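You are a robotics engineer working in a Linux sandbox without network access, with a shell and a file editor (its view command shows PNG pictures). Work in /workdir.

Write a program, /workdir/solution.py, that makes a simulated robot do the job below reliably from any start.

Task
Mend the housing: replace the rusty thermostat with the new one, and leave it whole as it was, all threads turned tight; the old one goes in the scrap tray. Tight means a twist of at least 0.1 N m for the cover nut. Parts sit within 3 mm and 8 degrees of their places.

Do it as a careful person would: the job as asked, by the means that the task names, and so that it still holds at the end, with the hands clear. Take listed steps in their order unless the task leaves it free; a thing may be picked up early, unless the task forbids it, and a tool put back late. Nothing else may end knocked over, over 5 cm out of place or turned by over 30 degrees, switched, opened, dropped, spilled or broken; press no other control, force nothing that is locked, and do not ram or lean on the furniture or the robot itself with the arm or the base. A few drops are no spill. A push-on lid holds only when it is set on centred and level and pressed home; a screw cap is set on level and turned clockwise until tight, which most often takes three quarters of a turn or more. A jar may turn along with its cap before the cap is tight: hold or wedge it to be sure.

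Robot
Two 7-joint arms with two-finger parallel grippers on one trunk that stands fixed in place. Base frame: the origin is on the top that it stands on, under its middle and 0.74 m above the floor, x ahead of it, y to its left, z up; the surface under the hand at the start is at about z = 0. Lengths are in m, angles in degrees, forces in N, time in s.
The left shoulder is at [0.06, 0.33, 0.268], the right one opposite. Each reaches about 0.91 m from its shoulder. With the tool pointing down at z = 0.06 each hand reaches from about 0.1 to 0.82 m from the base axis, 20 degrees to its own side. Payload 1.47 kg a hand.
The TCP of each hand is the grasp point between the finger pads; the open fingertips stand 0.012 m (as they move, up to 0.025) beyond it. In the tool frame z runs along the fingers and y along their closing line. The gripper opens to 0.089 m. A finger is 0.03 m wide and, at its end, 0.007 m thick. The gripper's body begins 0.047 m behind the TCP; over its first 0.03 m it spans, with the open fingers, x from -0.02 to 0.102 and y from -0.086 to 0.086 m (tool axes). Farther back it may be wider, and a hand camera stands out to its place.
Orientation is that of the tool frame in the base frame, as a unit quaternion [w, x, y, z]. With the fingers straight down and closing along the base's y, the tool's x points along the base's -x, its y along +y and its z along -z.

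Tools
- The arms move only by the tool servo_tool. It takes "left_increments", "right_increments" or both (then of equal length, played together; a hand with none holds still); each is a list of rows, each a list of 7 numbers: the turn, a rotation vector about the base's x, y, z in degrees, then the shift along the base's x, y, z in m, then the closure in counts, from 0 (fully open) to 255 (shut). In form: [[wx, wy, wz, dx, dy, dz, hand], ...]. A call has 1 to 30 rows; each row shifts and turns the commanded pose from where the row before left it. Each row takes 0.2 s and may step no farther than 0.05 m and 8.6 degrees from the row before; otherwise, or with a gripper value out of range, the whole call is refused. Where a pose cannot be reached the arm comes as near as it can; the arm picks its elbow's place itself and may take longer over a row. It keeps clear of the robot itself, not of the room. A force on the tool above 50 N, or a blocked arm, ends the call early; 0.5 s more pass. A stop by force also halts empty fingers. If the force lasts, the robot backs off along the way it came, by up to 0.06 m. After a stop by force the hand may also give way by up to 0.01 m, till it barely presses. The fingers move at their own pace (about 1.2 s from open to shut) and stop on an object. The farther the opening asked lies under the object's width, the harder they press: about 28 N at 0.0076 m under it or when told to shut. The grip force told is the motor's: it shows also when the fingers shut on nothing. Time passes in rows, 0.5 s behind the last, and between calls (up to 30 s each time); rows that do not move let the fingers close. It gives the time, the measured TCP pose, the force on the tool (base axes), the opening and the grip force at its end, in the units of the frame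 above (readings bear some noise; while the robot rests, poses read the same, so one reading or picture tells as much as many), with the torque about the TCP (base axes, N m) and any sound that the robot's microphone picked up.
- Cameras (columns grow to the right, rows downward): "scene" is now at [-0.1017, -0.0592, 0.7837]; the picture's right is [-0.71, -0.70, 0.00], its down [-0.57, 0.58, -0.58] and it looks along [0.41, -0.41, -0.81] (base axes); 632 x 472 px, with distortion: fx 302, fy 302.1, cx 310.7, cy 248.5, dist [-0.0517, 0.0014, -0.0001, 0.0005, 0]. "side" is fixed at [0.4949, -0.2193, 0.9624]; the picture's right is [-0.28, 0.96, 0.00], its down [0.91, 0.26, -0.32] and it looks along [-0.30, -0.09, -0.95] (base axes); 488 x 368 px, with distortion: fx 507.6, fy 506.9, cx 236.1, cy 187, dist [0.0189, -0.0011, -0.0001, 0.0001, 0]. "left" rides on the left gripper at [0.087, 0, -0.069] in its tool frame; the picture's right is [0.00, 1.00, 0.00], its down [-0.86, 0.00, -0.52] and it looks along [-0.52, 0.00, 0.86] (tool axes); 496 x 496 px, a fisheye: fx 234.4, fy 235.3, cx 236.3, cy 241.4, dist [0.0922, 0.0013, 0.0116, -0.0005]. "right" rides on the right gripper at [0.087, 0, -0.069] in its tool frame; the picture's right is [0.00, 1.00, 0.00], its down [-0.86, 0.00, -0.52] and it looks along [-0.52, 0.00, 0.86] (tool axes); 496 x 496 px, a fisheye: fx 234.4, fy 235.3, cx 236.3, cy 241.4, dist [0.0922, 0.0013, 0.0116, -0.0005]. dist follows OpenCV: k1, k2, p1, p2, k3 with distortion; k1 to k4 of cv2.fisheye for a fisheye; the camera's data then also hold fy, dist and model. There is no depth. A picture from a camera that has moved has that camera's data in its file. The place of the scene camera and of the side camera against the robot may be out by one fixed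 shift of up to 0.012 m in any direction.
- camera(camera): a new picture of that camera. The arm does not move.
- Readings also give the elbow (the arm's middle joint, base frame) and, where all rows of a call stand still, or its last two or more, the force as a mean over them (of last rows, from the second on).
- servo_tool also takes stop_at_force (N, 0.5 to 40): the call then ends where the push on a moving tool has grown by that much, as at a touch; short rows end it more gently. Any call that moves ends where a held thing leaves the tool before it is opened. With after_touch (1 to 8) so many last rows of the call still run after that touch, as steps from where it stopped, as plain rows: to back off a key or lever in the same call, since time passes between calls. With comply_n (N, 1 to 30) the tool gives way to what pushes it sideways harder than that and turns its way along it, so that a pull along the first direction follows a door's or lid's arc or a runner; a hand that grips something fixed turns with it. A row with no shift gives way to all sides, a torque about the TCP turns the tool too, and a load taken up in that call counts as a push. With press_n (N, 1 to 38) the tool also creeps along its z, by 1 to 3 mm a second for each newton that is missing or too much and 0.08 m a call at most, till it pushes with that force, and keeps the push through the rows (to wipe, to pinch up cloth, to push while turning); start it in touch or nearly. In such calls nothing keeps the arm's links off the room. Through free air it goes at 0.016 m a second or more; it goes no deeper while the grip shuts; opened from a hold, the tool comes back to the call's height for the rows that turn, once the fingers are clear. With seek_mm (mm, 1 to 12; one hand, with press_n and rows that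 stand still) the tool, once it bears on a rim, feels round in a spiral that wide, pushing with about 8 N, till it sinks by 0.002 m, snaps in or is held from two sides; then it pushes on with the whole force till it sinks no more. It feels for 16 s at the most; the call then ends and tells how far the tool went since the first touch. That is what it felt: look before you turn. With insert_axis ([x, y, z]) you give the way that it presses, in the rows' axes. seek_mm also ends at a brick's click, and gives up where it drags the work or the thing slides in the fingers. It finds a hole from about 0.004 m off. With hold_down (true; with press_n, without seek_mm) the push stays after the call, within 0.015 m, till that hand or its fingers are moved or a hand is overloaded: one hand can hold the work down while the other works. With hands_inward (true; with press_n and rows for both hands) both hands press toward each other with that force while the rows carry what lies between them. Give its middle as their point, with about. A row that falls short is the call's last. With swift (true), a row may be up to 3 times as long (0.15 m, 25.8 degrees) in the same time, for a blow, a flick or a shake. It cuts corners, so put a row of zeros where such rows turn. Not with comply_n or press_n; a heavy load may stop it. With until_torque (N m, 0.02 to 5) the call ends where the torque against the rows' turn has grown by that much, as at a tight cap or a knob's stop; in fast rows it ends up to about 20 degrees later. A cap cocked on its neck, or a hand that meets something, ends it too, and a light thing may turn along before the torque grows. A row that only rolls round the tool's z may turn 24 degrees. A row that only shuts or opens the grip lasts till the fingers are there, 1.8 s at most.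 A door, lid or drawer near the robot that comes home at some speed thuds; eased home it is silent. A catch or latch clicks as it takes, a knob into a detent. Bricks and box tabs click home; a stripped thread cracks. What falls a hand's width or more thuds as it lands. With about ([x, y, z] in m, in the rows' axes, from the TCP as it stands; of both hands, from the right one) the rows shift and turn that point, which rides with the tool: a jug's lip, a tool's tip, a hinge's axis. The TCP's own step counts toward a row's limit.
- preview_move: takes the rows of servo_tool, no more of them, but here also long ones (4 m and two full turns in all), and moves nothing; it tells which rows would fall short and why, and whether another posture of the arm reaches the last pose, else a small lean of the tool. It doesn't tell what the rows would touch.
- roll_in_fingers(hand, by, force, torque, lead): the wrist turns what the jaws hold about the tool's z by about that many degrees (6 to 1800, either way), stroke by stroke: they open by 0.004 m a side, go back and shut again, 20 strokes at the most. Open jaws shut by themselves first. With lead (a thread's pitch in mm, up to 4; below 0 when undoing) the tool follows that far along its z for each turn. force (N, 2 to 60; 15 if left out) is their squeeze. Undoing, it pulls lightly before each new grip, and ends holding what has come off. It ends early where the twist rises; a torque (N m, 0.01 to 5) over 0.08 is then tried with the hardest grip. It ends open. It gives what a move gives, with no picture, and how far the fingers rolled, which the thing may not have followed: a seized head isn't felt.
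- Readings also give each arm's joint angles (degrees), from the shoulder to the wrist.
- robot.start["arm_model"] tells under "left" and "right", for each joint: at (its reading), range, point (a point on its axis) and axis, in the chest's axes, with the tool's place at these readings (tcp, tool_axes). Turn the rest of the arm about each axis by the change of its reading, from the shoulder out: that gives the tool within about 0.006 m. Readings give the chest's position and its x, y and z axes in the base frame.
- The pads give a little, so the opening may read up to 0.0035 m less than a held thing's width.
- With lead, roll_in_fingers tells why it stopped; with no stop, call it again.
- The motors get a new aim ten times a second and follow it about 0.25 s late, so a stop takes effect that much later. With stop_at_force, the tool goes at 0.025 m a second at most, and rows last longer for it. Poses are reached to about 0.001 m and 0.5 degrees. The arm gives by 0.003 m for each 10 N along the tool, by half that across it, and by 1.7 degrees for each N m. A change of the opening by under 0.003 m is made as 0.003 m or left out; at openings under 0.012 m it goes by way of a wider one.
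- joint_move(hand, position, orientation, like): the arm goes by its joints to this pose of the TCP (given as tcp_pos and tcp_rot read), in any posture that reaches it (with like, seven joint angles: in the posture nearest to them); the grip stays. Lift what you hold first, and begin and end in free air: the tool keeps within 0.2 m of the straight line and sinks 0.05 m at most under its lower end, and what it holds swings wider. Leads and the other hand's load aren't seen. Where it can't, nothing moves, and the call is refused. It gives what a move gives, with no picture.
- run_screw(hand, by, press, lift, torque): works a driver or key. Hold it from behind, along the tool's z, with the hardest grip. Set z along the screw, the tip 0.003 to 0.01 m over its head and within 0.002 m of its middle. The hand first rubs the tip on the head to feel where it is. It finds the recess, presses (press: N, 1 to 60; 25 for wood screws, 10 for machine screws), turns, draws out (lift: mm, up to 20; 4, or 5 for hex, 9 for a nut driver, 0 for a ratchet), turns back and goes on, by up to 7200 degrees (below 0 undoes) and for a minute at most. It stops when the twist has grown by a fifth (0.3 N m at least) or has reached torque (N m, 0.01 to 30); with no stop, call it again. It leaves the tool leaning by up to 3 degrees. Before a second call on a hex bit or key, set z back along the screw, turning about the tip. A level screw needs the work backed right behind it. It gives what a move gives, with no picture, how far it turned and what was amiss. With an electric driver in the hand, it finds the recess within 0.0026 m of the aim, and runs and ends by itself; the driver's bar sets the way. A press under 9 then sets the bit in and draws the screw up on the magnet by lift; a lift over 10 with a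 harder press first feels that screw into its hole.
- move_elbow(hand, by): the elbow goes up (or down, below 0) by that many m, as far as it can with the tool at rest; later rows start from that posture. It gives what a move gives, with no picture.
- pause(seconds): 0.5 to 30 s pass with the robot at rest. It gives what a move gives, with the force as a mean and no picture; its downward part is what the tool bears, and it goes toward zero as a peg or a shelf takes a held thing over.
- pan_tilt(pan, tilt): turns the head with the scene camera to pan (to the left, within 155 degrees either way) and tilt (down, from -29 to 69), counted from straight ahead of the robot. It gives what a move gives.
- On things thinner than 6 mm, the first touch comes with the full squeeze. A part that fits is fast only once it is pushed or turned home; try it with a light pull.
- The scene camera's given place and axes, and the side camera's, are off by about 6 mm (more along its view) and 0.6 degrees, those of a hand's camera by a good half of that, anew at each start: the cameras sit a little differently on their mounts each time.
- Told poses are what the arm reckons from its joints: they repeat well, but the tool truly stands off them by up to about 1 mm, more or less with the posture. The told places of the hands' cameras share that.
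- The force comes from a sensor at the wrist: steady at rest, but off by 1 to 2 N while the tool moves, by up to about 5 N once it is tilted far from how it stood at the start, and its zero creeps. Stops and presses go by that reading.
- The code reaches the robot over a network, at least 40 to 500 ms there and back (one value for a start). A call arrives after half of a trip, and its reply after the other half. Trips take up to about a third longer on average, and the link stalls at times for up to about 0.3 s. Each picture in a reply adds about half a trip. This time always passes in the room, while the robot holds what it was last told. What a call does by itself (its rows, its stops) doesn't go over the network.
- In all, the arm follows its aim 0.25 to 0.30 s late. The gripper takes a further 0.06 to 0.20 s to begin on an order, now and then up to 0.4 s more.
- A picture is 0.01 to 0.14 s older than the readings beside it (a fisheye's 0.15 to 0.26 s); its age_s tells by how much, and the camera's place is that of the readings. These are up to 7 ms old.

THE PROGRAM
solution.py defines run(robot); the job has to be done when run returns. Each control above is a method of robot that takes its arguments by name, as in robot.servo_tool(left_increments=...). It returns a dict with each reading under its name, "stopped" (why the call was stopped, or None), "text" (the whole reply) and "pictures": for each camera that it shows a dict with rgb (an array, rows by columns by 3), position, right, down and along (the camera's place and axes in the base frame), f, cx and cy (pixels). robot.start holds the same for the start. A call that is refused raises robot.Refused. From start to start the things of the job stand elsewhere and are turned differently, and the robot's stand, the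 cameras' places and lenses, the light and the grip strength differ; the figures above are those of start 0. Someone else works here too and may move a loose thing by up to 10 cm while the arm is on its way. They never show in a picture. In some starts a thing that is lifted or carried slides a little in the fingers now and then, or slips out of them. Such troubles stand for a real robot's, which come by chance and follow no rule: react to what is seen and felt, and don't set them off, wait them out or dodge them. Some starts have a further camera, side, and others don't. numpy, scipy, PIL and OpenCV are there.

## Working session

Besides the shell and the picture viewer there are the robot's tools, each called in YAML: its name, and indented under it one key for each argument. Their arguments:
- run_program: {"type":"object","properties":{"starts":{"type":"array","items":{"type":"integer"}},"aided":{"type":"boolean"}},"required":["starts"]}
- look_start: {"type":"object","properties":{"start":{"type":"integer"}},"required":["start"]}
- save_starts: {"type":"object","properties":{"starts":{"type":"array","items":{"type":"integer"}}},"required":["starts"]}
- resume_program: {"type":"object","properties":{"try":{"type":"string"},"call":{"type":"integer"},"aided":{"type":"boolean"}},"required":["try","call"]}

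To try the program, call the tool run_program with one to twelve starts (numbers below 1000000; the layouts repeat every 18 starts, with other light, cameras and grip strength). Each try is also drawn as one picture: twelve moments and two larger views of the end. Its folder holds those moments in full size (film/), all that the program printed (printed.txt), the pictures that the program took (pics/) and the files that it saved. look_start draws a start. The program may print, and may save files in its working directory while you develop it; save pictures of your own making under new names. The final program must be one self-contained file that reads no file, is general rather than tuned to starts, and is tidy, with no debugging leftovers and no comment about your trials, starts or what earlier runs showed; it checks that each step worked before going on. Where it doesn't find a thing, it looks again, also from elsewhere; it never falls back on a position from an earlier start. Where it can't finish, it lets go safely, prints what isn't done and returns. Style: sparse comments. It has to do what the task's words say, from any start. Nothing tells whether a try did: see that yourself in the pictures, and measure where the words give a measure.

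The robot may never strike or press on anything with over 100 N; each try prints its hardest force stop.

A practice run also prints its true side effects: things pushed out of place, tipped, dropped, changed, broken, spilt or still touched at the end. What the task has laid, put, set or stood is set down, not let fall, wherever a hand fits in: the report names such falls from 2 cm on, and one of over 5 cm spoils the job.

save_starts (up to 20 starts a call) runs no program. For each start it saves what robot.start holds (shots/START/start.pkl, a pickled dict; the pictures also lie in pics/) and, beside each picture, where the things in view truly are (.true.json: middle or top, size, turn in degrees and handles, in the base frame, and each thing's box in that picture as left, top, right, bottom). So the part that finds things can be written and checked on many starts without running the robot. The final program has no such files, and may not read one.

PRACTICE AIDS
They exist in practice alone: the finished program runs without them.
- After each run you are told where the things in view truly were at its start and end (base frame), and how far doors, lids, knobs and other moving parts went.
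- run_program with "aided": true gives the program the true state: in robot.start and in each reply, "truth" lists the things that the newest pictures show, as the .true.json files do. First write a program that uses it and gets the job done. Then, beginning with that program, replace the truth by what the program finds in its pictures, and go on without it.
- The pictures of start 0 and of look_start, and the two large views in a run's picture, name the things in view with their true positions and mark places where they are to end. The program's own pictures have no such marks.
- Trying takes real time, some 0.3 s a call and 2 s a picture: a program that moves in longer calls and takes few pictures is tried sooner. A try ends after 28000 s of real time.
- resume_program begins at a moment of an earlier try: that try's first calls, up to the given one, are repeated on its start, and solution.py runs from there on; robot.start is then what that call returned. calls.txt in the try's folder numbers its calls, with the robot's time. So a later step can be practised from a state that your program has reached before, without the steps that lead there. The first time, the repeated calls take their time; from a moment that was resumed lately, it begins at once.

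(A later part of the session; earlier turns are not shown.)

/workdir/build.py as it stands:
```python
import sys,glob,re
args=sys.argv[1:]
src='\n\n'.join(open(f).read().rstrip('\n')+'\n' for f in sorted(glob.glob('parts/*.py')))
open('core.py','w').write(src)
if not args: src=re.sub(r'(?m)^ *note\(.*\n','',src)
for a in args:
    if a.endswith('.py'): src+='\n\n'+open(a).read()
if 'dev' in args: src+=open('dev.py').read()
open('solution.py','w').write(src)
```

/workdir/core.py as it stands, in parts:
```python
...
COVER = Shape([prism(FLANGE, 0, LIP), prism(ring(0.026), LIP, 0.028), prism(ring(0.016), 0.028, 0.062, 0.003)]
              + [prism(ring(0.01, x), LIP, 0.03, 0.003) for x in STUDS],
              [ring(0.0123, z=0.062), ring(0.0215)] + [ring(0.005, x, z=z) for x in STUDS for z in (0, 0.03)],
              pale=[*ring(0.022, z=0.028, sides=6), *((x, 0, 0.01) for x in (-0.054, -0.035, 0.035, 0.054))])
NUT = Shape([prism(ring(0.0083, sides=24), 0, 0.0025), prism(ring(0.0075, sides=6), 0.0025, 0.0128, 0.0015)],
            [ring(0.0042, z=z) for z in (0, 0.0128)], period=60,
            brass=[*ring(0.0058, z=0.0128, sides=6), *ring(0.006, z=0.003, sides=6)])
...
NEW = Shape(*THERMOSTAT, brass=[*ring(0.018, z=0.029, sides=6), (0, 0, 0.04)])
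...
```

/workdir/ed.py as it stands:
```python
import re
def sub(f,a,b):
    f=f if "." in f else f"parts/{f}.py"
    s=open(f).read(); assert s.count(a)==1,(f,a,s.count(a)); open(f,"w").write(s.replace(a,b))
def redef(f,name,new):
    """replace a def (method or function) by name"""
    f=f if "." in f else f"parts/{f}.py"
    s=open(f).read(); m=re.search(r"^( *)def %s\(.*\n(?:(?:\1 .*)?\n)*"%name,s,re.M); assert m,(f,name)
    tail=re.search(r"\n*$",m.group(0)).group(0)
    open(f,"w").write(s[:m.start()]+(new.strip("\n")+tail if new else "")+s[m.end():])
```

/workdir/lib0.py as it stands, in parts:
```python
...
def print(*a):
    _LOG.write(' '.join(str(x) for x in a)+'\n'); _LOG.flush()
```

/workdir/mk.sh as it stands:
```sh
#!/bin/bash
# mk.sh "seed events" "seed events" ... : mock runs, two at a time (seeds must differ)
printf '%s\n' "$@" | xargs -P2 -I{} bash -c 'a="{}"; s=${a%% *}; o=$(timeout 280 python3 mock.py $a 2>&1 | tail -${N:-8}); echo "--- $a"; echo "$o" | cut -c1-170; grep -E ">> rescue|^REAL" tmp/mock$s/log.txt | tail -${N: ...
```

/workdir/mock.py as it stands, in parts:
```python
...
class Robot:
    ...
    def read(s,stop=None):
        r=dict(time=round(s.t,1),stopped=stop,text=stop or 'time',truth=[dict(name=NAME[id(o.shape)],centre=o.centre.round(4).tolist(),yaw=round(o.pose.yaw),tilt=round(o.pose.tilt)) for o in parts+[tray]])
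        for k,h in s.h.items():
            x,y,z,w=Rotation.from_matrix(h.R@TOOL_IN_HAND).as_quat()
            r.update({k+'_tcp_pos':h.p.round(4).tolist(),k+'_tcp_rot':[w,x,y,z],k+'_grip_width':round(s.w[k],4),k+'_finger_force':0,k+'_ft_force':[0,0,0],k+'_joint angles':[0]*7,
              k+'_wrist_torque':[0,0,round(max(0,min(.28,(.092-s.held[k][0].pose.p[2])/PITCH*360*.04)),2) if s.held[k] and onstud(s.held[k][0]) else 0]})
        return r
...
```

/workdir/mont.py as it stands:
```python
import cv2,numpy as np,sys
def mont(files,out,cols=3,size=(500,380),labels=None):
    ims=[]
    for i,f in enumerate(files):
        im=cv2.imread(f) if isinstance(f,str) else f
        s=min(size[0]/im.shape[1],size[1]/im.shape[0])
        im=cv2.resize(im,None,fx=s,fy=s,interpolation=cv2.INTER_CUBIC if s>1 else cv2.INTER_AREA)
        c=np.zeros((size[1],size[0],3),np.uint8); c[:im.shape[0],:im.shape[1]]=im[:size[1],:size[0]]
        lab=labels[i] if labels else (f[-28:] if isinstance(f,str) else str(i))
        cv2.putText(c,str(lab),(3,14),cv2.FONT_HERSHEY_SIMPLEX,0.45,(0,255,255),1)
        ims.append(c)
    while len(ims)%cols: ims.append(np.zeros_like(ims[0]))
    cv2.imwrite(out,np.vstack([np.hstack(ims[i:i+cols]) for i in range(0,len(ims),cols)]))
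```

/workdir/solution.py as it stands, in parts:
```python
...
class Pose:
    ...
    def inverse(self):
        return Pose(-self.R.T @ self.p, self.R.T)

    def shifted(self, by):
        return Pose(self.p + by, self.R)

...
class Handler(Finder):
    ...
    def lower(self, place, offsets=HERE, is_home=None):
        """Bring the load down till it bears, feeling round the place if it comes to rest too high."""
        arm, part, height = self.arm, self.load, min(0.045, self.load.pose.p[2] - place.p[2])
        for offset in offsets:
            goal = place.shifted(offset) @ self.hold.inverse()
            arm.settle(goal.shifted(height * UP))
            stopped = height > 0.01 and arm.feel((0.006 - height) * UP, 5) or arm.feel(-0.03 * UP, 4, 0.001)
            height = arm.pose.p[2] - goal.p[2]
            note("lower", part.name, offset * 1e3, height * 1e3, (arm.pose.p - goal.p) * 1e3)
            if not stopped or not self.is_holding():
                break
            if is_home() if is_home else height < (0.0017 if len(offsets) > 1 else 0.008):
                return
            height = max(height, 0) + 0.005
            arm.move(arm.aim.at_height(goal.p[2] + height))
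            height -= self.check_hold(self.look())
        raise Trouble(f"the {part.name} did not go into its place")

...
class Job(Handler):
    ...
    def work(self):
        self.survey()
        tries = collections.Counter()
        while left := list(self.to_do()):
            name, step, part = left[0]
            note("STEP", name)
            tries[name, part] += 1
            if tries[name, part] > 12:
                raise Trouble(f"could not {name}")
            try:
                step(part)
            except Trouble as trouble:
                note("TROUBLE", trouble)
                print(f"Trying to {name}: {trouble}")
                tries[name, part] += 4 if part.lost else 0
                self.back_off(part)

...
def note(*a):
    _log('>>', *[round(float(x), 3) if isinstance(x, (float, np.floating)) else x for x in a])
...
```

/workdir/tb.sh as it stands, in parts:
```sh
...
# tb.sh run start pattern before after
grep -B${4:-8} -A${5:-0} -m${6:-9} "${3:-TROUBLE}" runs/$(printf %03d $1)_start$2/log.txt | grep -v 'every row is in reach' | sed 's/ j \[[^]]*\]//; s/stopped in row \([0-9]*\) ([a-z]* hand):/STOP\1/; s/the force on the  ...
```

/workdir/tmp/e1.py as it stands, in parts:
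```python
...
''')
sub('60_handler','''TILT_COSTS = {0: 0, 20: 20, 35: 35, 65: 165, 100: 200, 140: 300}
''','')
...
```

```bash
cd /workdir && awk '/^683 /{on=1} /^728 /{on=0} on' runs/032_start230/log.txt | grep -v "every row" | sed 's/ j \[[^]]*\]//; s/the force on the tool changed by as much as was asked.*/force/' | cut -c1-190; cat wv.py
```

```text
683 camera right
>> locate new thermostat [ 211.37 -169.93   57.  ] yaw 179.96 tilt 0.0 moved [ 0.22 -0.13 -0.  ] alike 0.689 col [0.93]
>> seated new thermostat [-0.43  0.07 -0.  ] 0.759
686 move_ r  {'by': 0.2} t 869.8 [0.2109, -0.1694, 0.1397] yaw -83.2 tilt 0.2 F [0.5, 0.9, -0.2] Tz 0.02 w 0.0888 0.2 right hand out of reach, approached as far as the arm can: row 1
687 servo r n1 g132  t 871.3 [0.2109, -0.1695, 0.1397] yaw -83.2 tilt 0.1 F [0.9, 0.6, 0.1] Tz 0.02 w 0.0432 0.1 
689 servo r n11 g132  t 874.5 [0.3507, 0.12, 0.1063] yaw -150.5 tilt 0.3 F [0.6, 1.2, 0.7] Tz 0.03 w 0.0432 0.0 
690 pause r  {'seconds': 0.5} t 875.6 [0.3502, 0.1194, 0.1053] yaw -150.5 tilt 0.3 F [0.5, 1.1, 0.1] Tz 0.02 w 0.0432 0.0 
691 camera right
>> locate cover [350.45 119.61  31.  ] yaw 89.543 tilt 0.0 moved [0.31 0.06 0.  ] alike 0.651 col [0.85]
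692 servo r n1 g132  t 877.3 [0.3502, 0.1195, 0.085] yaw -150.5 tilt 0.3 F [0.6, 0.8, 0.3] Tz 0.02 w 0.0432 0.0 
693 servo r n11 g132 {'stop_at_force': 5} t 880.2 [0.3506, 0.1197, 0.0546] yaw -150.5 tilt 0.3 F [0.2, 0.9, 0.3] Tz 0.01 w 0.0432 0.0 
694 servo r n1 g255  t 881.7 [0.3505, 0.1196, 0.0545] yaw -150.5 tilt 0.3 F [0.6, 1.3, 0.0] Tz 0.03 w 0.032 28.4 
695 pause r  {'seconds': 0.5} t 882.9 [0.3506, 0.1196, 0.0545] yaw -150.5 tilt 0.3 F [-0.1, 0.7, 0.6] Tz 0.0 w 0.032 27.5 
696 servo r n17 g255 {'stop_at_force': 12} t 887.1 [0.3505, 0.1192, 0.1047] yaw -150.5 tilt 0.3 F [0.6, 0.7, -1.7] Tz 0.03 w 0.032 27.5 
697 pause r  {'seconds': 0.5} t 888.3 [0.3505, 0.1192, 0.1044] yaw -150.5 tilt 0.3 F [0.9, 0.6, -1.7] Tz 0.02 w 0.032 27.5 
698 camera right
>> hold cover 0.658 0.496 [-0.32 -0.    1.55] [ 0.23  0.13 -0.37]
700 servo r n19 g255  t 893.6 [0.2114, -0.1698, 0.1661] yaw -150.5 tilt 0.3 F [0.6, 0.7, -1.8] Tz 0.02 w 0.032 27.7 
701 pause r  {'seconds': 0.5} t 894.7 [0.2113, -0.1699, 0.1663] yaw -150.5 tilt 0.3 F [0.6, 0.8, -1.7] Tz 0.02 w 0.032 28.1 
702 camera right
>> hold cover 0.67 0.553 [-0.3   0.    1.21] [-0.09 -0.05 -0.52]
703 servo r n1 g255  t 896.1 [0.2115, -0.17, 0.1615] yaw -150.5 tilt 0.3 F [0.4, 0.8, -1.3] Tz 0.02 w 0.032 27.8 
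704 servo r n2 g255  t 897.3 [0.2118, -0.1696, 0.1613] yaw -150.3 tilt 0.3 F [0.7, 0.8, -1.8] Tz 0.02 w 0.032 27.8 
705 servo r n2 g255  t 898.4 [0.2107, -0.1691, 0.1617] yaw -150.5 tilt 0.3 F [0.5, 1.1, -1.3] Tz 0.02 w 0.032 28.1 
706 servo r n2 g255  t 899.5 [0.2116, -0.1697, 0.1611] yaw -150.3 tilt 0.3 F [0.4, 0.8, -1.7] Tz 0.03 w 0.032 27.9 
707 servo r n20 g255 {'stop_at_force': 5} t 901.4 [0.2114, -0.1703, 0.156] yaw -150.5 tilt 0.3 F [0.7, 0.9, -1.5] Tz 0.01 w 0.032 27.7 stopped in row 6 (right hand): force
>> lower cover [0. 0. 0.] 39.5 [ 0.13 -0.84 39.5 ]
708 servo r n1 g255  t 902.3 [0.2114, -0.1701, 0.1609] yaw -150.5 tilt 0.3 F [0.7, 1.0, -1.4] Tz 0.02 w 0.032 28.2 
709 pause r  {'seconds': 0.5} t 903.5 [0.2114, -0.1701, 0.1608] yaw -150.5 tilt 0.3 F [0.6, 0.8, -1.7] Tz 0.03 w 0.032 28.4 
710 camera right
>> hold cover 0.67 0.498 [-0.49  0.   -0.69] [0.5  0.29 1.12]
711 servo r n1 g255  t 904.9 [0.2119, -0.1689, 0.1613] yaw -150.3 tilt 0.3 F [0.4, 0.9, -1.9] Tz 0.02 w 0.032 27.7 
712 servo r n2 g255  t 906.0 [0.2131, -0.1697, 0.1611] yaw -150.3 tilt 0.2 F [0.4, 0.6, -1.7] Tz 0.03 w 0.032 27.6 
713 servo r n2 g255  t 907.1 [0.2117, -0.1701, 0.1611] yaw -150.3 tilt 0.2 F [0.5, 0.9, -1.4] Tz 0.02 w 0.032 27.6 
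714 servo r n2 g255  t 908.3 [0.2121, -0.1693, 0.1607] yaw -150.3 tilt 0.2 F [0.7, 0.7, -1.7] Tz 0.03 w 0.032 28.3 
715 servo r n20 g255 {'stop_at_force': 5} t 910.4 [0.2117, -0.1695, 0.1525] yaw -150.6 tilt 0.3 F [0.4, 1.4, -2.0] Tz 0.02 w 0.032 28.0 stopped in row 7 (right hand): force
>> lower cover [1. 0. 0.] 36.0 [-0.57 -0.04 36.  ]
716 servo r n1 g255  t 911.3 [0.2117, -0.1695, 0.1573] yaw -150.6 tilt 0.3 F [0.2, 0.6, -1.9] Tz 0.02 w 0.032 28.2 
717 pause r  {'seconds': 0.5} t 912.5 [0.2118, -0.1695, 0.1576] yaw -150.6 tilt 0.3 F [0.4, 0.8, -1.5] Tz 0.02 w 0.032 28.0 
718 camera right
>> hold cover 0.675 0.52 [-0.38 -0.   -0.54] [2.39 1.38 0.  ]
719 servo r n1 g255  t 913.9 [0.2125, -0.1688, 0.1575] yaw -150.6 tilt 0.2 F [0.5, 0.9, -1.6] Tz 0.03 w 0.032 28.2 
720 servo r n2 g255  t 915.0 [0.2121, -0.1693, 0.1577] yaw -150.1 tilt 0.2 F [0.3, 1.0, -1.5] Tz 0.02 w 0.032 27.9 
721 servo r n2 g255  t 916.1 [0.2111, -0.1684, 0.1578] yaw -150.1 tilt 0.2 F [0.3, 0.9, -1.8] Tz 0.02 w 0.032 27.7 
722 servo r n2 g255  t 917.3 [0.2126, -0.1688, 0.1577] yaw -150.6 tilt 0.3 F [0.2, 1.0, -1.5] Tz 0.03 w 0.032 27.9 
723 servo r n18 g255 {'stop_at_force': 5} t 920.8 [0.2119, -0.169, 0.1338] yaw -150.6 tilt 0.3 F [-0.5, 0.2, -1.7] Tz 0.0 w 0.032 28.4 stopped in row 14 (right hand): force
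>> lower cover [0.5  0.87 0.  ] 17.3 [ 0.13 -0.41 17.3 ]
724 servo r n1 g255  t 921.8 [0.212, -0.169, 0.1382] yaw -150.7 tilt 0.2 F [0.1, 0.4, -2.0] Tz 0.0 w 0.032 28.1 
725 pause r  {'seconds': 0.5} t 923.0 [0.212, -0.169, 0.1386] yaw -150.6 tilt 0.3 F [0.3, 0.5, -1.6] Tz 0.02 w 0.032 26.9 
726 camera right
>> hold cover 0.71 0.507 [-0.06  0.   -0.58] [ 2.57  1.48 -0.19]
727 servo r n1 g255  t 924.3 [0.2111, -0.1684, 0.1388] yaw -150.5 tilt 0.6 F [1.7, 0.1, -2.2] Tz -0.13 w 0.032 27.6 
from data import *
from dims import overlay
from mont import mont
import core
def wview(f):
    """view with the mount and world known to the program when it was taken"""
    d=rec(f); w=d['world']; v=view(d,Pose(*w['mount']))
    v.things=[Thing(getattr(core,n),Pose(p,R)) for n,p,R,l in w['things']]
    for t,(n,p,R,l) in zip(v.things,w['things']): t.name=n; t.held=l
    v.get=lambda n:[t for t in v.things if t.name==n]
    return v
def P(run,s,n): return f'runs/{run:03d}_start{s}/p{n:03d}.pkl'
def allp(run,s): return sorted(glob.glob(f'runs/{run:03d}_start{s}/p*.pkl'),key=lambda f:int(f.split('/p')[-1][:-4]))
```

```bash
cd /workdir && cat > tmp/lowers.py <<'EOF'
import glob,re,sys
for f in sorted(sum([glob.glob(f'runs/{int(r):03d}_start*/log.txt') for r in sys.argv[1:]],[])):
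    step=None; out={}
    for l in open(f):
        if l.startswith('>> STEP'): step=l[8:].strip()
        m=re.match(r'>> lower (\w+).*?\] (\S+) \[',l)
        if m: out.setdefault(step,[]).append(round(float(m.group(2)),1))
    g=lambda k:' '.join(map(str,sum([v for s,v in out.items() if k in s],[])))[:70]
    print(f[5:17].replace('_start','/'),'| new',g('seat the new'),'| park',g('cover off'),'| cover',g('cover back'),'| nut',g('nut back'))
EOF
python3 tmp/lowers.py 28 30 32
```

```text
028/204 | new -0.2 | park 0.6 | cover 37.0 37.4 37.4 37.6 0.2 | nut 0.0 -0.3
028/205 | new 2.2 2.1 1.7 | park 0.3 | cover 0.1 | nut 0.0 0.3
028/206 | new 1.6 | park 0.2 | cover 0.1 | nut 0.8 -0.1
028/207 | new -0.3 2.4 1.9 1.4 | park 0.2 | cover 0.4 | nut 0.2 -0.2
028/208 | new -0.4 | park -0.1 | cover 0.1 | nut 0.0 -0.1
028/209 | new -0.1 | park 0.2 | cover 0.7 | nut 0.2 0.6
028/210 | new 0.5 | park 0.4 | cover 0.2 | nut 1.1 -0.3
028/211 | new 0.3 | park 0.1 | cover 0.6 | nut 0.4 -0.0
028/212 | new -0.0 | park -0.0 | cover 0.2 | nut -0.2 0.6
028/213 | new 0.4 0.0 | park 0.0 | cover 0.0 0.1 | nut -0.4 1.1 0.6
028/214 | new 0.3 | park 0.3 | cover -0.0 | nut -0.1 0.0
028/215 | new -0.4 | park 0.1 | cover 0.3 | nut -0.3 -0.2
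030/216 | new -0.1 | park 0.3 | cover 36.9 37.6 37.8 4.1 0.8 | nut 0.0 -0.1
030/217 | new -0.2 | park 0.9 | cover 0.2 | nut -1.5 0.2
030/218 | new -0.3 | park 0.7 | cover 0.3 | nut 0.1 -0.4
030/219 | new 0.0 | park 0.1 | cover -0.0 | nut 0.2 0.1 -0.0 0.2 -1.5 0.4 -0.3
030/220 | new 1.1 | park -0.0 | cover 0.0 | nut -0.0 0.2
030/221 | new 0.3 | park 0.3 | cover 0.1 | nut -0.5 0.1
030/222 | new -0.2 | park 0.3 | cover 0.2 | nut -0.1 0.3
030/225 | new -0.1 | park 0.2 | cover 0.4 | nut 0.0 0.0
030/228 | new -0.1 | park 2.3 | cover -0.1 | nut -0.5 -0.0
030/230 | new  | park  | cover  | nut 
030/231 | new -0.2 | park 0.3 | cover 0.1 | nut 1.4 -0.2
030/232 | new -0.1 | park 0.7 | cover 37.1 37.5 37.7 37.4 36.9 -0.2 | nut 1.2 -0.1
032/230 | new 0.4 0.3 | park 0.5 | cover 39.5 36.0 17.3 3.2 1.9 1.8 2.4 7.3 6.8 4.2 3.3 3.4 7.6 8.1 2.1 38.9 37 | nut 0.1 -0.1
032/240 | new 0.5 | park 0.3 | cover 0.3 | nut 0.1 0.1
032/241 | new -0.3 | park 0.1 | cover 37.0 0.1 | nut -0.1 1.8 1.6
032/242 | new -0.1 | park 0.1 | cover 36.7 37.1 37.2 36.9 4.2 0.8 | nut 1.7 -0.2
032/243 | new 1.5 | park 0.9 | cover 0.1 | nut 0.3 -0.0
032/244 | new -0.0 -0.2 | park 0.5 | cover 37.2 36.7 36.8 -0.2 | nut 0.0 1.6 0.1
032/245 | new -0.0 | park -0.2 | cover 0.3 | nut 0.4 -0.2
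032/246 | new 0.2 | park 0.3 | cover 0.5 | nut 0.1 0.2
032/247 | new 1.0 | park 0.1 | cover 0.3 | nut -0.3 -0.2
032/248 | new 0.1 | park 0.1 | cover 0.4 | nut 0.3 -0.1
032/249 | new 0.1 | park 0.4 | cover -0.1 | nut 0.2 0.3
032/252 | new 1.1 | park 0.2 | cover 0.4 | nut 1.3 -0.1
```

```bash
cd /workdir && cat parts/05_shapes.py parts/07_models.py parts/10_view.py
```

```text
def edge_samples(a, b, step, normals):
    """Each sample holds a point, its step along the edge and the normals of the two faces that meet there."""
    count = math.ceil(np.linalg.norm(b - a) / step)
    return [[a + (b - a) * (i + 0.5) / count, (b - a) / count, *normals] for i in range(count)]


class Solid:
    def __init__(self, points, step=0.002):
        hull = ConvexHull(points)
        self.planes = np.unique(hull.equations.round(6), axis=0)
        self.centre = (hull.min_bound + hull.max_bound) / 2
        self.radius = np.linalg.norm(hull.points - self.centre, axis=1).max()
        self.edges = []
        for (face, k), other in np.ndenumerate(hull.neighbors):
            normals = hull.equations[[face, other], :3]
            if other > face and normals[0] @ normals[1] < 0.99999:
                self.edges += edge_samples(*hull.points[np.delete(hull.simplices[face], k)], step, normals)

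    def heights(self, points):
        return points @ self.planes[:, :3].T + self.planes[:, 3]

    def hides(self, points, eye, skin):
        toward = self.centre - eye
        hidden = toward @ toward - (unit(points - eye) @ toward) ** 2 < (self.radius + skin) ** 2
        near, far = self.heights(points[hidden]) - skin, self.heights(eye) - skin
        crossing = near / np.where(near == far, 1e-12, near - far)
        enters = np.where(near > 0, np.where(far > 0, 2.0, crossing), 0.0).max(axis=1)
        hidden[hidden] = enters < np.where(far > 0, crossing, 1.0).clip(max=1.0).min(axis=1)
        return hidden


class Shape:
    """Solids, level rims on their faces, and points of known colour. Of walls only the rims show."""

    def __init__(self, solids, rims=(), walls=(), period=180, **colours):
        self.solids, self.period, self.colours = [*solids, *walls], period, colours
        edges = [edge for solid in solids for edge in solid.edges]
        for rim in rims:
            loop = rim[ConvexHull(rim[:, :2]).vertices]
            for a, b in itertools.pairwise([*loop, loop[0]]):
                edges += edge_samples(a, b, 0.005, (UP, -UP))
        self.edges = np.array(edges)
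        self.points = self.edges[:, 0]
        self.centre = (self.points.min(axis=0) + self.points.max(axis=0)) / 2
        self.radius = np.linalg.norm(self.points - self.centre, axis=1).max()


class Thing:
    def __init__(self, shape, pose):
        self.shape, self.pose = shape, pose

    @property
    def centre(self):
        return self.pose(self.shape.centre)

    @property
    def foot(self):
        return self.pose(self.shape.points)[:, 2].min()

    def hides(self, points, eye, skin=-0.0003):
        points, eye = map(self.pose.inverse(), (points, eye))
        return np.any([solid.hides(points, eye, skin) for solid in self.shape.solids], axis=0)

    def outline(self, eye):
        """Points and steps of the creases and silhouettes that face the eye."""
        point, step, first, second = self.shape.edges.transpose(1, 0, 2)
        ray = unit(self.pose.inverse()(eye) - point)
        a, b = (first * ray).sum(axis=1), (second * ray).sum(axis=1)
        shown = (a * b < 0) | (((first * second).sum(axis=1) < 0.8) & (np.minimum(a, b) > 0.2))
        return self.pose(point[shown]), step[shown] @ self.pose.R.T

    def touches(self, points, margin):
        points = self.pose.inverse()(points)
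        inside = np.zeros(len(points), bool)
        for solid in self.shape.solids:
            near = np.linalg.norm(points - solid.centre, axis=1) < solid.radius + margin
            inside[near] |= solid.heights(points[near]).max(axis=1) < margin
        return inside

    def meets(self, other, margin):
        if np.linalg.norm(self.centre - other.centre) > self.shape.radius + other.shape.radius + margin:
            return False
        return any(a.touches(b.pose(b.shape.points), margin).any() for a, b in ((self, other), (other, self)))


def ring(radius, x=0.0, y=0.0, z=0.0, sides=36):
    angles = np.arange(sides) * math.tau / sides
    return np.column_stack([x + radius * np.cos(angles), y + radius * np.sin(angles), np.full(sides, z)])


def corners(x, y):
    return [(x, y), (-x, y), (-x, -y), (x, -y)]


def oblong(length, width, radius=0.0, z=0.0):
    return np.vstack([ring(radius, x, y, z, 16) for x, y in corners(length / 2 - radius, width / 2 - radius)])


def prism(outline, low, high, step=0.002):
    return Solid([*(outline + low * UP), *(outline + high * UP)], step)
STUDS = (-0.048, 0.048)
PITCH = 0.00125
THERMOSTAT_SEAT, COVER_SEAT, NUT_SEAT, THREAD_START = 0.033, 0.062, 0.092, 0.0997
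LIP, TRAY_FLOOR = 0.0095, 0.004
LEDGES = (0.0, TRAY_FLOOR, 0.008, 0.032)
FULL_OPENING = 0.0888

FLANGE = np.vstack([ring(0.035)] + [ring(0.0118, x) for x in STUDS])
HOUSING = Shape([prism(oblong(0.19, 0.1295, 0.007), 0, 0.008, 0.004), prism(FLANGE, 0.008, 0.062, 0.004)]
                + [prism(ring(0.005, x, y, sides=18), 0.008, 0.012) for x, y in corners(0.0845, 0.0543)]
                + [prism(ring(0.004, x, sides=18), 0.062, 0.101, 0.003) for x in STUDS],
                [ring(0.028, z=0.062)], [prism(oblong(0.02, 0.129), 0.016, 0.036)],
                blue=[(x, y, 0.008) for x, y in corners(0.075, 0.045) + corners(0.085, 0.02) + corners(0.03, 0.055)],
                pale=[(x, 0, 0.072) for x in (-0.033, 0.033)])
COVER = Shape([prism(FLANGE, 0, LIP), prism(ring(0.026), LIP, 0.028), prism(ring(0.016), 0.028, 0.062, 0.003)]
              + [prism(ring(0.01, x), LIP, 0.03, 0.003) for x in STUDS],
              [ring(0.0123, z=0.062), ring(0.0215)] + [ring(0.005, x, z=z) for x in STUDS for z in (0, 0.03)],
              pale=[*ring(0.022, z=0.028, sides=6), *((x, 0, 0.01) for x in (-0.054, -0.035, 0.035, 0.054))])
NUT = Shape([prism(ring(0.0083, sides=24), 0, 0.0025), prism(ring(0.0075, sides=6), 0.0025, 0.0128, 0.0015)],
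            [ring(0.0042, z=z) for z in (0, 0.0128)], period=60,
            brass=[*ring(0.0058, z=0.0128, sides=6), *ring(0.006, z=0.003, sides=6)])
THERMOSTAT = ([prism(ring(0.0155), 0.002, 0.0275), prism(ring(0.0269), 0.026, 0.029), prism(ring(0.015), 0.029, 0.031),
               Solid([*oblong(0.033, 0.012, z=0.029), *oblong(0.0265, 0.012, z=0.048)])],
              [ring(0.0236, z=0.029), ring(0.0236, z=0.026), ring(0.006)])
NEW = Shape(*THERMOSTAT, brass=[*ring(0.018, z=0.029, sides=6), (0, 0, 0.04)])
OLD = Shape(*THERMOSTAT, rust=NEW.colours["brass"])
TRAY_WALLS = oblong(0.118, 0.0035) + [0, 0.048, 0], oblong(0.0035, 0.088) + [0.063, 0, 0]
TRAY = Shape([], [oblong(0.129, 0.099, 0.011), oblong(0.13, 0.1, 0.011, 0.034), oblong(0.123, 0.093, 0.008, 0.034)],
             [prism(oblong(0.12, 0.09), 0, TRAY_FLOOR)]
             + [prism(side * wall, 0, 0.034) for wall in TRAY_WALLS for side in (1, -1)],
             red=[(x, y, 0.034) for x, y in corners(0.052, 0.038) + corners(0.02, 0.015)])
RACK = Shape([prism(oblong(0.136, 0.065), 0, 0.032, 0.004)], [ring(0.0175, x, z=0.032) for x in (-0.034, 0.034)],
             pale=[(x, y, 0.032) for x, y in corners(0.058, 0.023) + corners(0.006, 0.02)],
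             wood=[(x, y, 0) for x, y in corners(0.095, 0.02) + corners(0.04, 0.055)])
LEAFLET = Shape([Solid([(x, y, z) for x in (-0.21, 0.21) for y, z in ((-0.095, 0), (0.045, 0.265), (0.095, 0))],
                       0.008)], period=360,
                pale=[(x, y, z) for x in (-0.195, -0.07, 0.07, 0.195) for y, z in ((-0.09, 0.01), (-0.03, 0.125))],
                wood=[(x, -0.11, 0) for x in (-0.19, -0.07, 0.07, 0.19)] + [(x, -0.085, 0) for x in (-0.235, 0.235)])
COLUMN = Shape([prism(ring(0.052, sides=16), 0, 0.3, 0.012)])
MAST = Shape([prism(ring(0.053, sides=16), 0, 0.06, 0.012), prism(oblong(0.11, 0.055), 0.06, 0.1, 0.012),
              prism(ring(0.025, sides=8), 0.1, 0.6, 0.012)])
POSTS = [Thing(MAST, Pose()), Thing(COLUMN, flat(0.06, 0.33)), Thing(COLUMN, flat(0.06, -0.33))]
PALM = Solid([*oblong(0.04, 0.11, z=0.047), *oblong(0.08, 0.12, z=0.13), *oblong(0.14, 0.14, z=0.32)], 0.012)
CAMERA = Solid([*(oblong(0.034, 0.044) + [-0.087, 0, 0.05]), *(oblong(0.08, 0.044) + [-0.068, 0, 0.11])], 0.008)


def fingertip(opening):
    """How far the fingertips stand beyond the grasp point."""
    return 0.0234 - 0.0115 * (opening / FULL_OPENING) ** 3


@functools.cache
def finger_shape(opening):
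    knuckle = 0.054 - 0.14 * opening
    pad = [(x, y, z) for x in (-0.015, 0.015) for y in (0, 0.007) for z in (0, 0.044)]
    back = [(x, 0.013, z) for x in (-0.008, 0.008) for z in (0.009, 0.044)]
    link = [(x, y, z) for x in (-0.015, 0.015)
            for y, z in ((0, 0.042), (0.02, 0.042), (knuckle, 0.06), (knuckle, 0.09), (-opening / 2, 0.09))]
    return Shape([Solid((np.array(piece) + [0, opening / 2, -fingertip(opening)]) * [1, side, 1], 0.005)
                  for piece in (pad + back, link) for side in (1, -1)])


@functools.cache
def hand_shape(opening):
    return Shape(finger_shape(opening).solids + [PALM, CAMERA])
def sample(image, pixels, method=cv2.INTER_CUBIC):
    count = pixels.size // 2
    padded = np.resize(pixels.astype(np.float32), (count // 256 + 1, 256, 2))
    values = cv2.remap(image, padded, None, method)
    return values.reshape(-1, *image.shape[2:])[:count].reshape(pixels.shape[:-1] + image.shape[2:])


def ramp(value, low, high):
    return np.clip((value - low) / (high - low), 0, 1)


def packed(image):
    return (255 * image).round().astype(np.uint8)


def distinctness(slope):
    return slope ** 2 / (slope ** 2 + 0.06 ** 2)


class View:
    """One picture of a hand's fisheye camera."""

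    def __init__(self, picture, hand, opening, mount):
        self.picture, self.hand = picture, hand
        self.fingers = Thing(finger_shape(round(opening, 3)), hand)
        axes = np.column_stack([picture["right"], picture["down"], picture["along"]])
        self.told = Pose(picture["position"], Rotation.from_matrix(axes).as_matrix())
        self.pose = self.told @ mount
        brightness = cv2.GaussianBlur(self.rgb.mean(axis=2), (0, 0), 5)[..., None] + 40
        self.slopes = [cv2.Scharr(self.rgb, -1, *order) / 32 / brightness for order in ((1, 0), (0, 1))]

    @property
    def rgb(self):
        return cv2.GaussianBlur(np.asarray(self.picture["rgb"], np.float32), (0, 0), 0.45)

    @property
    def mount(self):
        return self.told.inverse() @ self.pose

    def colours(self):
        """How well each pixel fits each colour. The wooden top gives the picture's cast."""
        red, green, blue = np.log(self.rgb + 12).transpose(2, 0, 1)
        cast = 0.3 * (np.percentile(red - blue, 85).clip(0.44, 0.9) - 0.54)
        warm, yellow, light = red - green - cast, green - blue - cast, self.rgb.mean(axis=2)
        brass = ramp(yellow - 1.5 * warm, 0.08, 0.22) * ramp(2 * warm + yellow, 0.1, 0.3)
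        wood = ramp(warm + yellow, 0.15, 0.3) * ramp(warm - yellow, 0.25, 0.12) * (1 - brass)
        brown = ramp(warm - 0.8 * yellow + light / 1500, 0.15, 0.22) * ramp(warm, 0.08, 0.18)
        fits = {"blue": ramp(warm + yellow, 0.0, -0.2),
                "red": ramp(warm - 2 * yellow, 0.1, 0.35),
                "brass": np.maximum(brass, 0.6 * ramp(light, 235, 250)),
                "rust": brown * ramp(warm - yellow + light / 400, 0.75, 0.6),
                "pale": ramp(np.hypot(warm, yellow), 0.25, 0.12) * ramp(light, 25, 60),
                "wood": wood}
        return {colour: packed(image) for colour, image in fits.items()}

    def shade(self, colour, points):
        return sample(self.colours[colour], self.project(points), cv2.INTER_LINEAR) / 255

    def edge_map(self):
        """Nearness of an edge, for each of eight directions."""
        dx, dy = self.slopes
        layers = []
        for nx, ny, _ in ring(1.0, sides=16)[:8].tolist():
            across, along = np.linalg.norm([dx * nx + dy * ny, dx * ny - dy * nx], axis=3)
            layers.append(distinctness(across) * (across > 2.5 * along))
        return packed(cv2.GaussianBlur(np.dstack(layers), (0, 0), 0.8))

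    def cells(self, pixels):
        return np.round(pixels).astype(int) @ [1, self.edge_map.shape[1]]

    def nearness(self, cells, normals):
        layers = np.round(np.arctan2(normals[:, 1], normals[:, 0]) * 8 / math.pi).astype(int) % 8
        return self.edge_map.take(8 * cells + layers, mode="clip") / np.float32(255)

    def project(self, points, pose=None):
        pose = pose or self.pose
        local = (points - pose.p) @ pose.R
        radius = np.maximum(np.hypot(local[..., 0], local[..., 1]), 1e-9)
        angle = np.arctan2(radius, local[..., 2])
        k, square = self.picture["dist"], angle * angle
        scale = angle * (1 + square * (k[0] + square * (k[1] + square * (k[2] + square * k[3])))) / radius
        return (local[..., :2] * scale[..., None] * [self.picture["f"], self.picture["fy"]]
                + [self.picture["cx"], self.picture["cy"]])

    def covers(self, points):
        """Inside the lens's circle and not behind the gripper's body."""
        ray = unit(points - self.pose.p)
        in_hand = ray @ self.hand.R
        return (ray @ self.pose.R[:, 2] > 0.62) & (in_hand[..., 0] < -1.8 * in_hand[..., 2])

    def sees(self, points, things):
        seen = self.covers(points) & ~self.fingers.hides(points, self.pose.p, 0.0015)
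        for thing in things:
            seen[seen] = ~thing.hides(points[seen], self.pose.p)
        return seen

    def trace(self, things, scene, limit=5000):
        """The things' visible edges: points, their pixels, normals and lengths in the picture."""
        points, steps = map(np.concatenate, zip(*(thing.outline(self.pose.p) for thing in things)))
        stride = math.ceil(len(points) / limit)
        points, steps = points[::stride], steps[::stride] * stride
        seen = self.sees(points, [*things, *scene])
        points, steps = points[seen], steps[seen]
        pixels = self.project(points)
        along = self.project(points + steps / 2) - self.project(points - steps / 2)
        return points, pixels, unit(along[:, ::-1] * [1, -1]), np.linalg.norm(along, axis=1)

    def snap(self, pixels, normals, reach):
        """How far along each normal the picture shows a matching edge, and how well it matches."""
        steps = np.arange(-2.5 * reach - 0.5, 2.5 * reach + 0.6, 0.5)
        line = pixels[:, None] + steps[:, None] * normals[:, None]
        dx, dy = (sample(slope, line) for slope in self.slopes)
        nx, ny = normals.T[..., None, None]
        across, along = np.linalg.norm([dx * nx + dy * ny, dx * ny - dy * nx], axis=3)
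        a, b, c = across[:, :-2], across[:, 1:-1], across[:, 2:]
        peak = (b > a) & (b >= c) & (b > 1.7 * along[:, 1:-1])
        offsets = steps[1:-1] + 0.25 * peak * (c - a) / np.maximum(2 * b - a - c, 1e-9)
        matches = peak * distinctness(b) * np.exp(-0.5 * (offsets / reach) ** 2)
        best = np.arange(len(pixels)), matches.argmax(axis=1)
        return offsets[best], matches[best]
```

```bash
cd /workdir && cat parts/20_fit.py parts/25_stray.py; python3 -c "
from core import *
print([ (n,round(s.radius,4)) for n,s in dict(NEW=NEW,COVER=COVER,NUT=NUT).items()])"
```

```text
ALIKE, CONVINCING = 0.42, 0.55
HERE = np.zeros((1, 3))
SLIDING = (0.004, 0.004, 0, 0, 0, 6)
PUSHED = (0.02, 0.02, 0, 0, 0, 5)
LOOSE = (0.004, 0.004, 0.004, 6, 6, 10)
TUMBLED = (0.004, 0.004, 0.004, 10, 10, 10)
MOUNT_PLAY = (0.005, 0.005, 0.006, 0.4, 0.4, 0.4)
FINE = (2, 1.4, 1, 0.7, 0.7)
NARROW = (3, 2, 2, 1.4, 1, 1, 0.7, 0.7)
WIDE = (8, 6, 5, 4, 3) + NARROW


def nudge(vector):
    return Pose(vector[:3], turn(vector[3:]))


def fit(things, views, scene, play, camera_play=(0,) * 6, axes=None, reaches=NARROW):
    """Move the things as one, and the camera on its mount, till their edges lie on the pictures'.

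    play is how far each of x, y, z and the three turns may be expected to be off.
    """
    play = np.array([*play, *camera_play], float)
    ways = np.diag(play)[play > 0]
    gone = np.zeros(len(ways))
    for reach in reaches:
        pivot = Pose(things[0].centre, axes)
        stiffness, pull = np.eye(len(ways)), -gone
        tweaks = [(pivot @ nudge(way[:6]) @ pivot.inverse(), nudge(way[6:])) for way in 0.01 * ways]
        for view in views:
            points, pixels, normals, lengths = view.trace(things, scene)
            offsets, matches = view.snap(pixels, normals, reach)
            shifts = [view.project(motion(points), view.pose @ mount) - pixels for motion, mount in tweaks]
            rates = (shifts * normals).sum(axis=2) / 0.01
            weighted = rates * matches * lengths / (4 * reach ** 2)
            stiffness, pull = stiffness + weighted @ rates.T, pull + weighted @ offsets
        step = np.linalg.solve(stiffness, pull)
        gone = gone + step
        for thing in things:
            thing.pose = pivot @ nudge((step @ ways)[:6]) @ pivot.inverse() @ thing.pose
        for view in views:
            view.pose = view.pose @ nudge((step @ ways)[6:])
    return likeness(things, views, scene)


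def likeness(things, views, scene, reach=1.0):
    """The share of the things' edges that the pictures show."""
    found, total = 0.0, 10.0
    for view in views:
        _, pixels, normals, lengths = view.trace(things, scene)
        found, total = found + view.snap(pixels, normals, reach)[1] @ lengths, total + lengths.sum()
    return found / total


def grid(centre, half, step):
    counts = (np.broadcast_to(half, 2) / step).astype(int)
    xs, ys = (middle + step * np.arange(-count, count + 1) for middle, count in zip(centre, counts))
    return np.array([(x, y, 0.0) for x in xs for y in ys])


def colour_match(shape, pose, views, shifts=HERE):
    found, total = np.zeros(len(shifts)), 1.0
    for view, (colour, probes) in itertools.product(views, shape.colours.items()):
        points = pose(probes)[:, None] + shifts
        covered = view.covers(points)
        found = found + (view.shade(colour, points) * covered).sum(axis=0)
        total = total + covered.sum(axis=0)
    return found / total


def edge_match(thing, views, scene, shifts):
    found, total = np.zeros(len(shifts)), 10.0
    for view in views:
        points, _, normals, lengths = view.trace([thing], scene, 150)
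        found += view.nearness(view.cells(view.project(points + shifts[:, None])), normals) @ lengths
        total += lengths.sum()
    return found / total


def best(rated):
    return max(rated, key=lambda pair: pair[0])


def best_of(rated, count):
    return [choice for _, choice in sorted(rated, key=lambda pair: -pair[0])[:count]]


def guesses(shape, stances, spots, views, scene, seeds=4):
    """Likely poses of the shape near any of the spots, in any of the stances: by colour first, then by edges."""
    size = np.ptp(shape.points, axis=0).max()
    colours = np.array([colour_match(shape, stance, views, spots) for stance in stances])
    promise, found = colours.max(axis=0), []
    shifts = grid((0, 0), 0.06 * size + 0.006, 0.01 * size + 0.001)
    while len(found) < 2 * seeds and promise.max() > max(0.2, 0.6 * colours.max()):
        i, rated = promise.argmax(), []
        for k in np.flatnonzero(colours[:, i] > 0.8 * promise[i]):
            pose = stances[k].shifted(spots[i])
            match = edge_match(Thing(shape, pose), views, scene, shifts)
            rated.append((match.max(), pose.shifted(shifts[match.argmax()])))
        found += sorted(rated, key=lambda pair: -pair[0])[:2]
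        promise[np.linalg.norm(spots - spots[i], axis=1) < 2 * shifts.max()] = 0
    return best_of(found, seeds)


def merit(thing, views, scene, play, reaches=NARROW):
    return fit([thing], views, scene, play, reaches=reaches) + 0.15 * colour_match(thing.shape, thing.pose, views)[0]


def seek(shape, stances, spots, views, scene, play, known=()):
    """The best fitting pose, or None where nothing looks like the shape."""
    things = [Thing(shape, pose) for pose in (*known, *guesses(shape, stances, spots, views, scene))]
    return best([(ALIKE + 0.07, None), *((merit(thing, views, scene, play), thing.pose) for thing in things)])[1]
def tint(colour, spots, views, scene):
    found, total = 0.5 * math.log(0.1), 0.5
    for view in views:
        seen = view.sees(spots, scene)
        found = found + seen * np.log(0.1 + view.shade(colour, spots))
        total = total + seen
    return np.exp(found / total)


def patches(shape, near, reach, views, scene, earlier):
    """Middles of patches of the shape's colour and size that the earlier views lack, the likeliest first."""
    colour, = shape.colours
    layer = grid(near, reach, 0.007)
    spots = np.concatenate([layer + z * UP for z in np.arange(0.005, 0.14, 0.007)])
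    gain = (tint(colour, spots, views, scene) - 0.8 * tint(colour, spots, earlier, [])).clip(0)
    side, size = math.isqrt(len(layer)), 0.3 * shape.radius / 0.007
    gain = gaussian_filter(gain.reshape(-1, side, side), size, mode="nearest")
    gain = (gain - 0.9 * gaussian_filter(gain, (0, 3 * size, 3 * size))).ravel()
    gain /= 1 + (apart(spots, near) / min(reach, 0.16)) ** 2 + (spots[:, 2] / 0.15) ** 2
    while gain.max() > 0.04:
        middle = spots[gain.argmax()]
        yield middle
        gain[apart(spots, middle) < 0.05] = 0


@functools.cache
def attitudes(shape):
    """Poses about the shape's centre: lying on each side of its hull, and leaning in between."""
    sides = ConvexHull(shape.points - shape.centre).equations
    between = unit(np.array(list(itertools.product(range(-3, 4), repeat=3))) + 0.01)
    ups = [UP]
    for up in [*-sides[np.argsort(-sides[:, 3]), :3], *between]:
        if max((twin(up) @ np.transpose(ups)).max() for twin in spun(Pose(), shape.period)) < 0.96:
            ups.append(up)
    return [Pose(R=Rotation.align_vectors(UP, up)[0].as_matrix()) @ Pose(-shape.centre) for up in ups]


def tumbled(shape, near, views, seeds=20):
    """Likely poses, in any attitude, of a shape whose centre is near that point."""
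    def placed(attitude):
        found, total = 0.0, 10.0
        for view, (offsets, which) in zip(views, moves):
            _, pixels, normals, lengths = view.trace([Thing(shape, attitude.shifted(near))], [], 150)
            found = found + (view.nearness(view.cells(pixels) + offsets[:, None], normals) @ lengths)[which]
            total += lengths.sum()
        return found.max() / total, attitude.shifted(spots[found.argmax()])

    spots = near + list(itertools.product(np.linspace(-1, 1, 37) * (0.012 + 0.45 * shape.radius), repeat=3))
    moves = [np.unique(view.cells(view.project(spots) - view.project(near)), return_inverse=True) for view in views]
    return best_of([best(placed(yawed @ pose) for yawed in spun(Pose(), 12)) for pose in attitudes(shape)], seeds)
[('NEW', np.float64(0.0279)), ('COVER', np.float64(0.0673)), ('NUT', np.float64(0.0104))]
```

```bash
cd /workdir && cat > tmp/e2.py <<'EOF'
import sys; sys.path.insert(0,'/workdir')
from ed import *
sub('60_handler','''        for offset in offsets:
            goal = place.shifted(offset) @ self.hold.inverse()
''','''        leeway = max(0.0017, 0.05 * part.shape.radius) if len(offsets) > 1 else 0.008
        for offset in offsets:
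            goal = place.shifted(offset) @ self.hold.inverse()
''')
sub('60_handler','height < (0.0017 if len(offsets) > 1 else 0.008):','height < leeway:')
sub('70_job','''        except Trouble as trouble:
            print("Stopped:", trouble)
''','''        except Exception as error:
            print(f"Stopped: {error!r}")
''')
EOF
python3 tmp/e2.py && python3 build.py dev && N=3 ./mk.sh "5" "14 drop3:1" && python3 build.py && grep -c "note(" solution.py; awk 'length>120' solution.py | wc -l; wc -l solution.py; python3 -c "import ast;ast.parse(open('solution.py').read())"; python3 -m pyflakes solution.py 2>&1 | head; grep -n "open(\|pickle\|truth" solution.py
```

```text
--- 5
The thermostat is replaced and the housing is closed tight.
MOCK 5 [] OK t 783
REAL 37 CPU 35 MB 286
--- 14 drop3:1
Trying to take the cover off: the held thing left the tool
The thermostat is replaced and the housing is closed tight.
MOCK 14 ['drop3:1'] OK t 966
>> rescue cover 107.039 132 0 35 0 0.009 43 55
REAL 102 CPU 100 MB 335
0
0
1560 solution.py
python3.13: No module named pyflakes
851:        def is_open(end):
```

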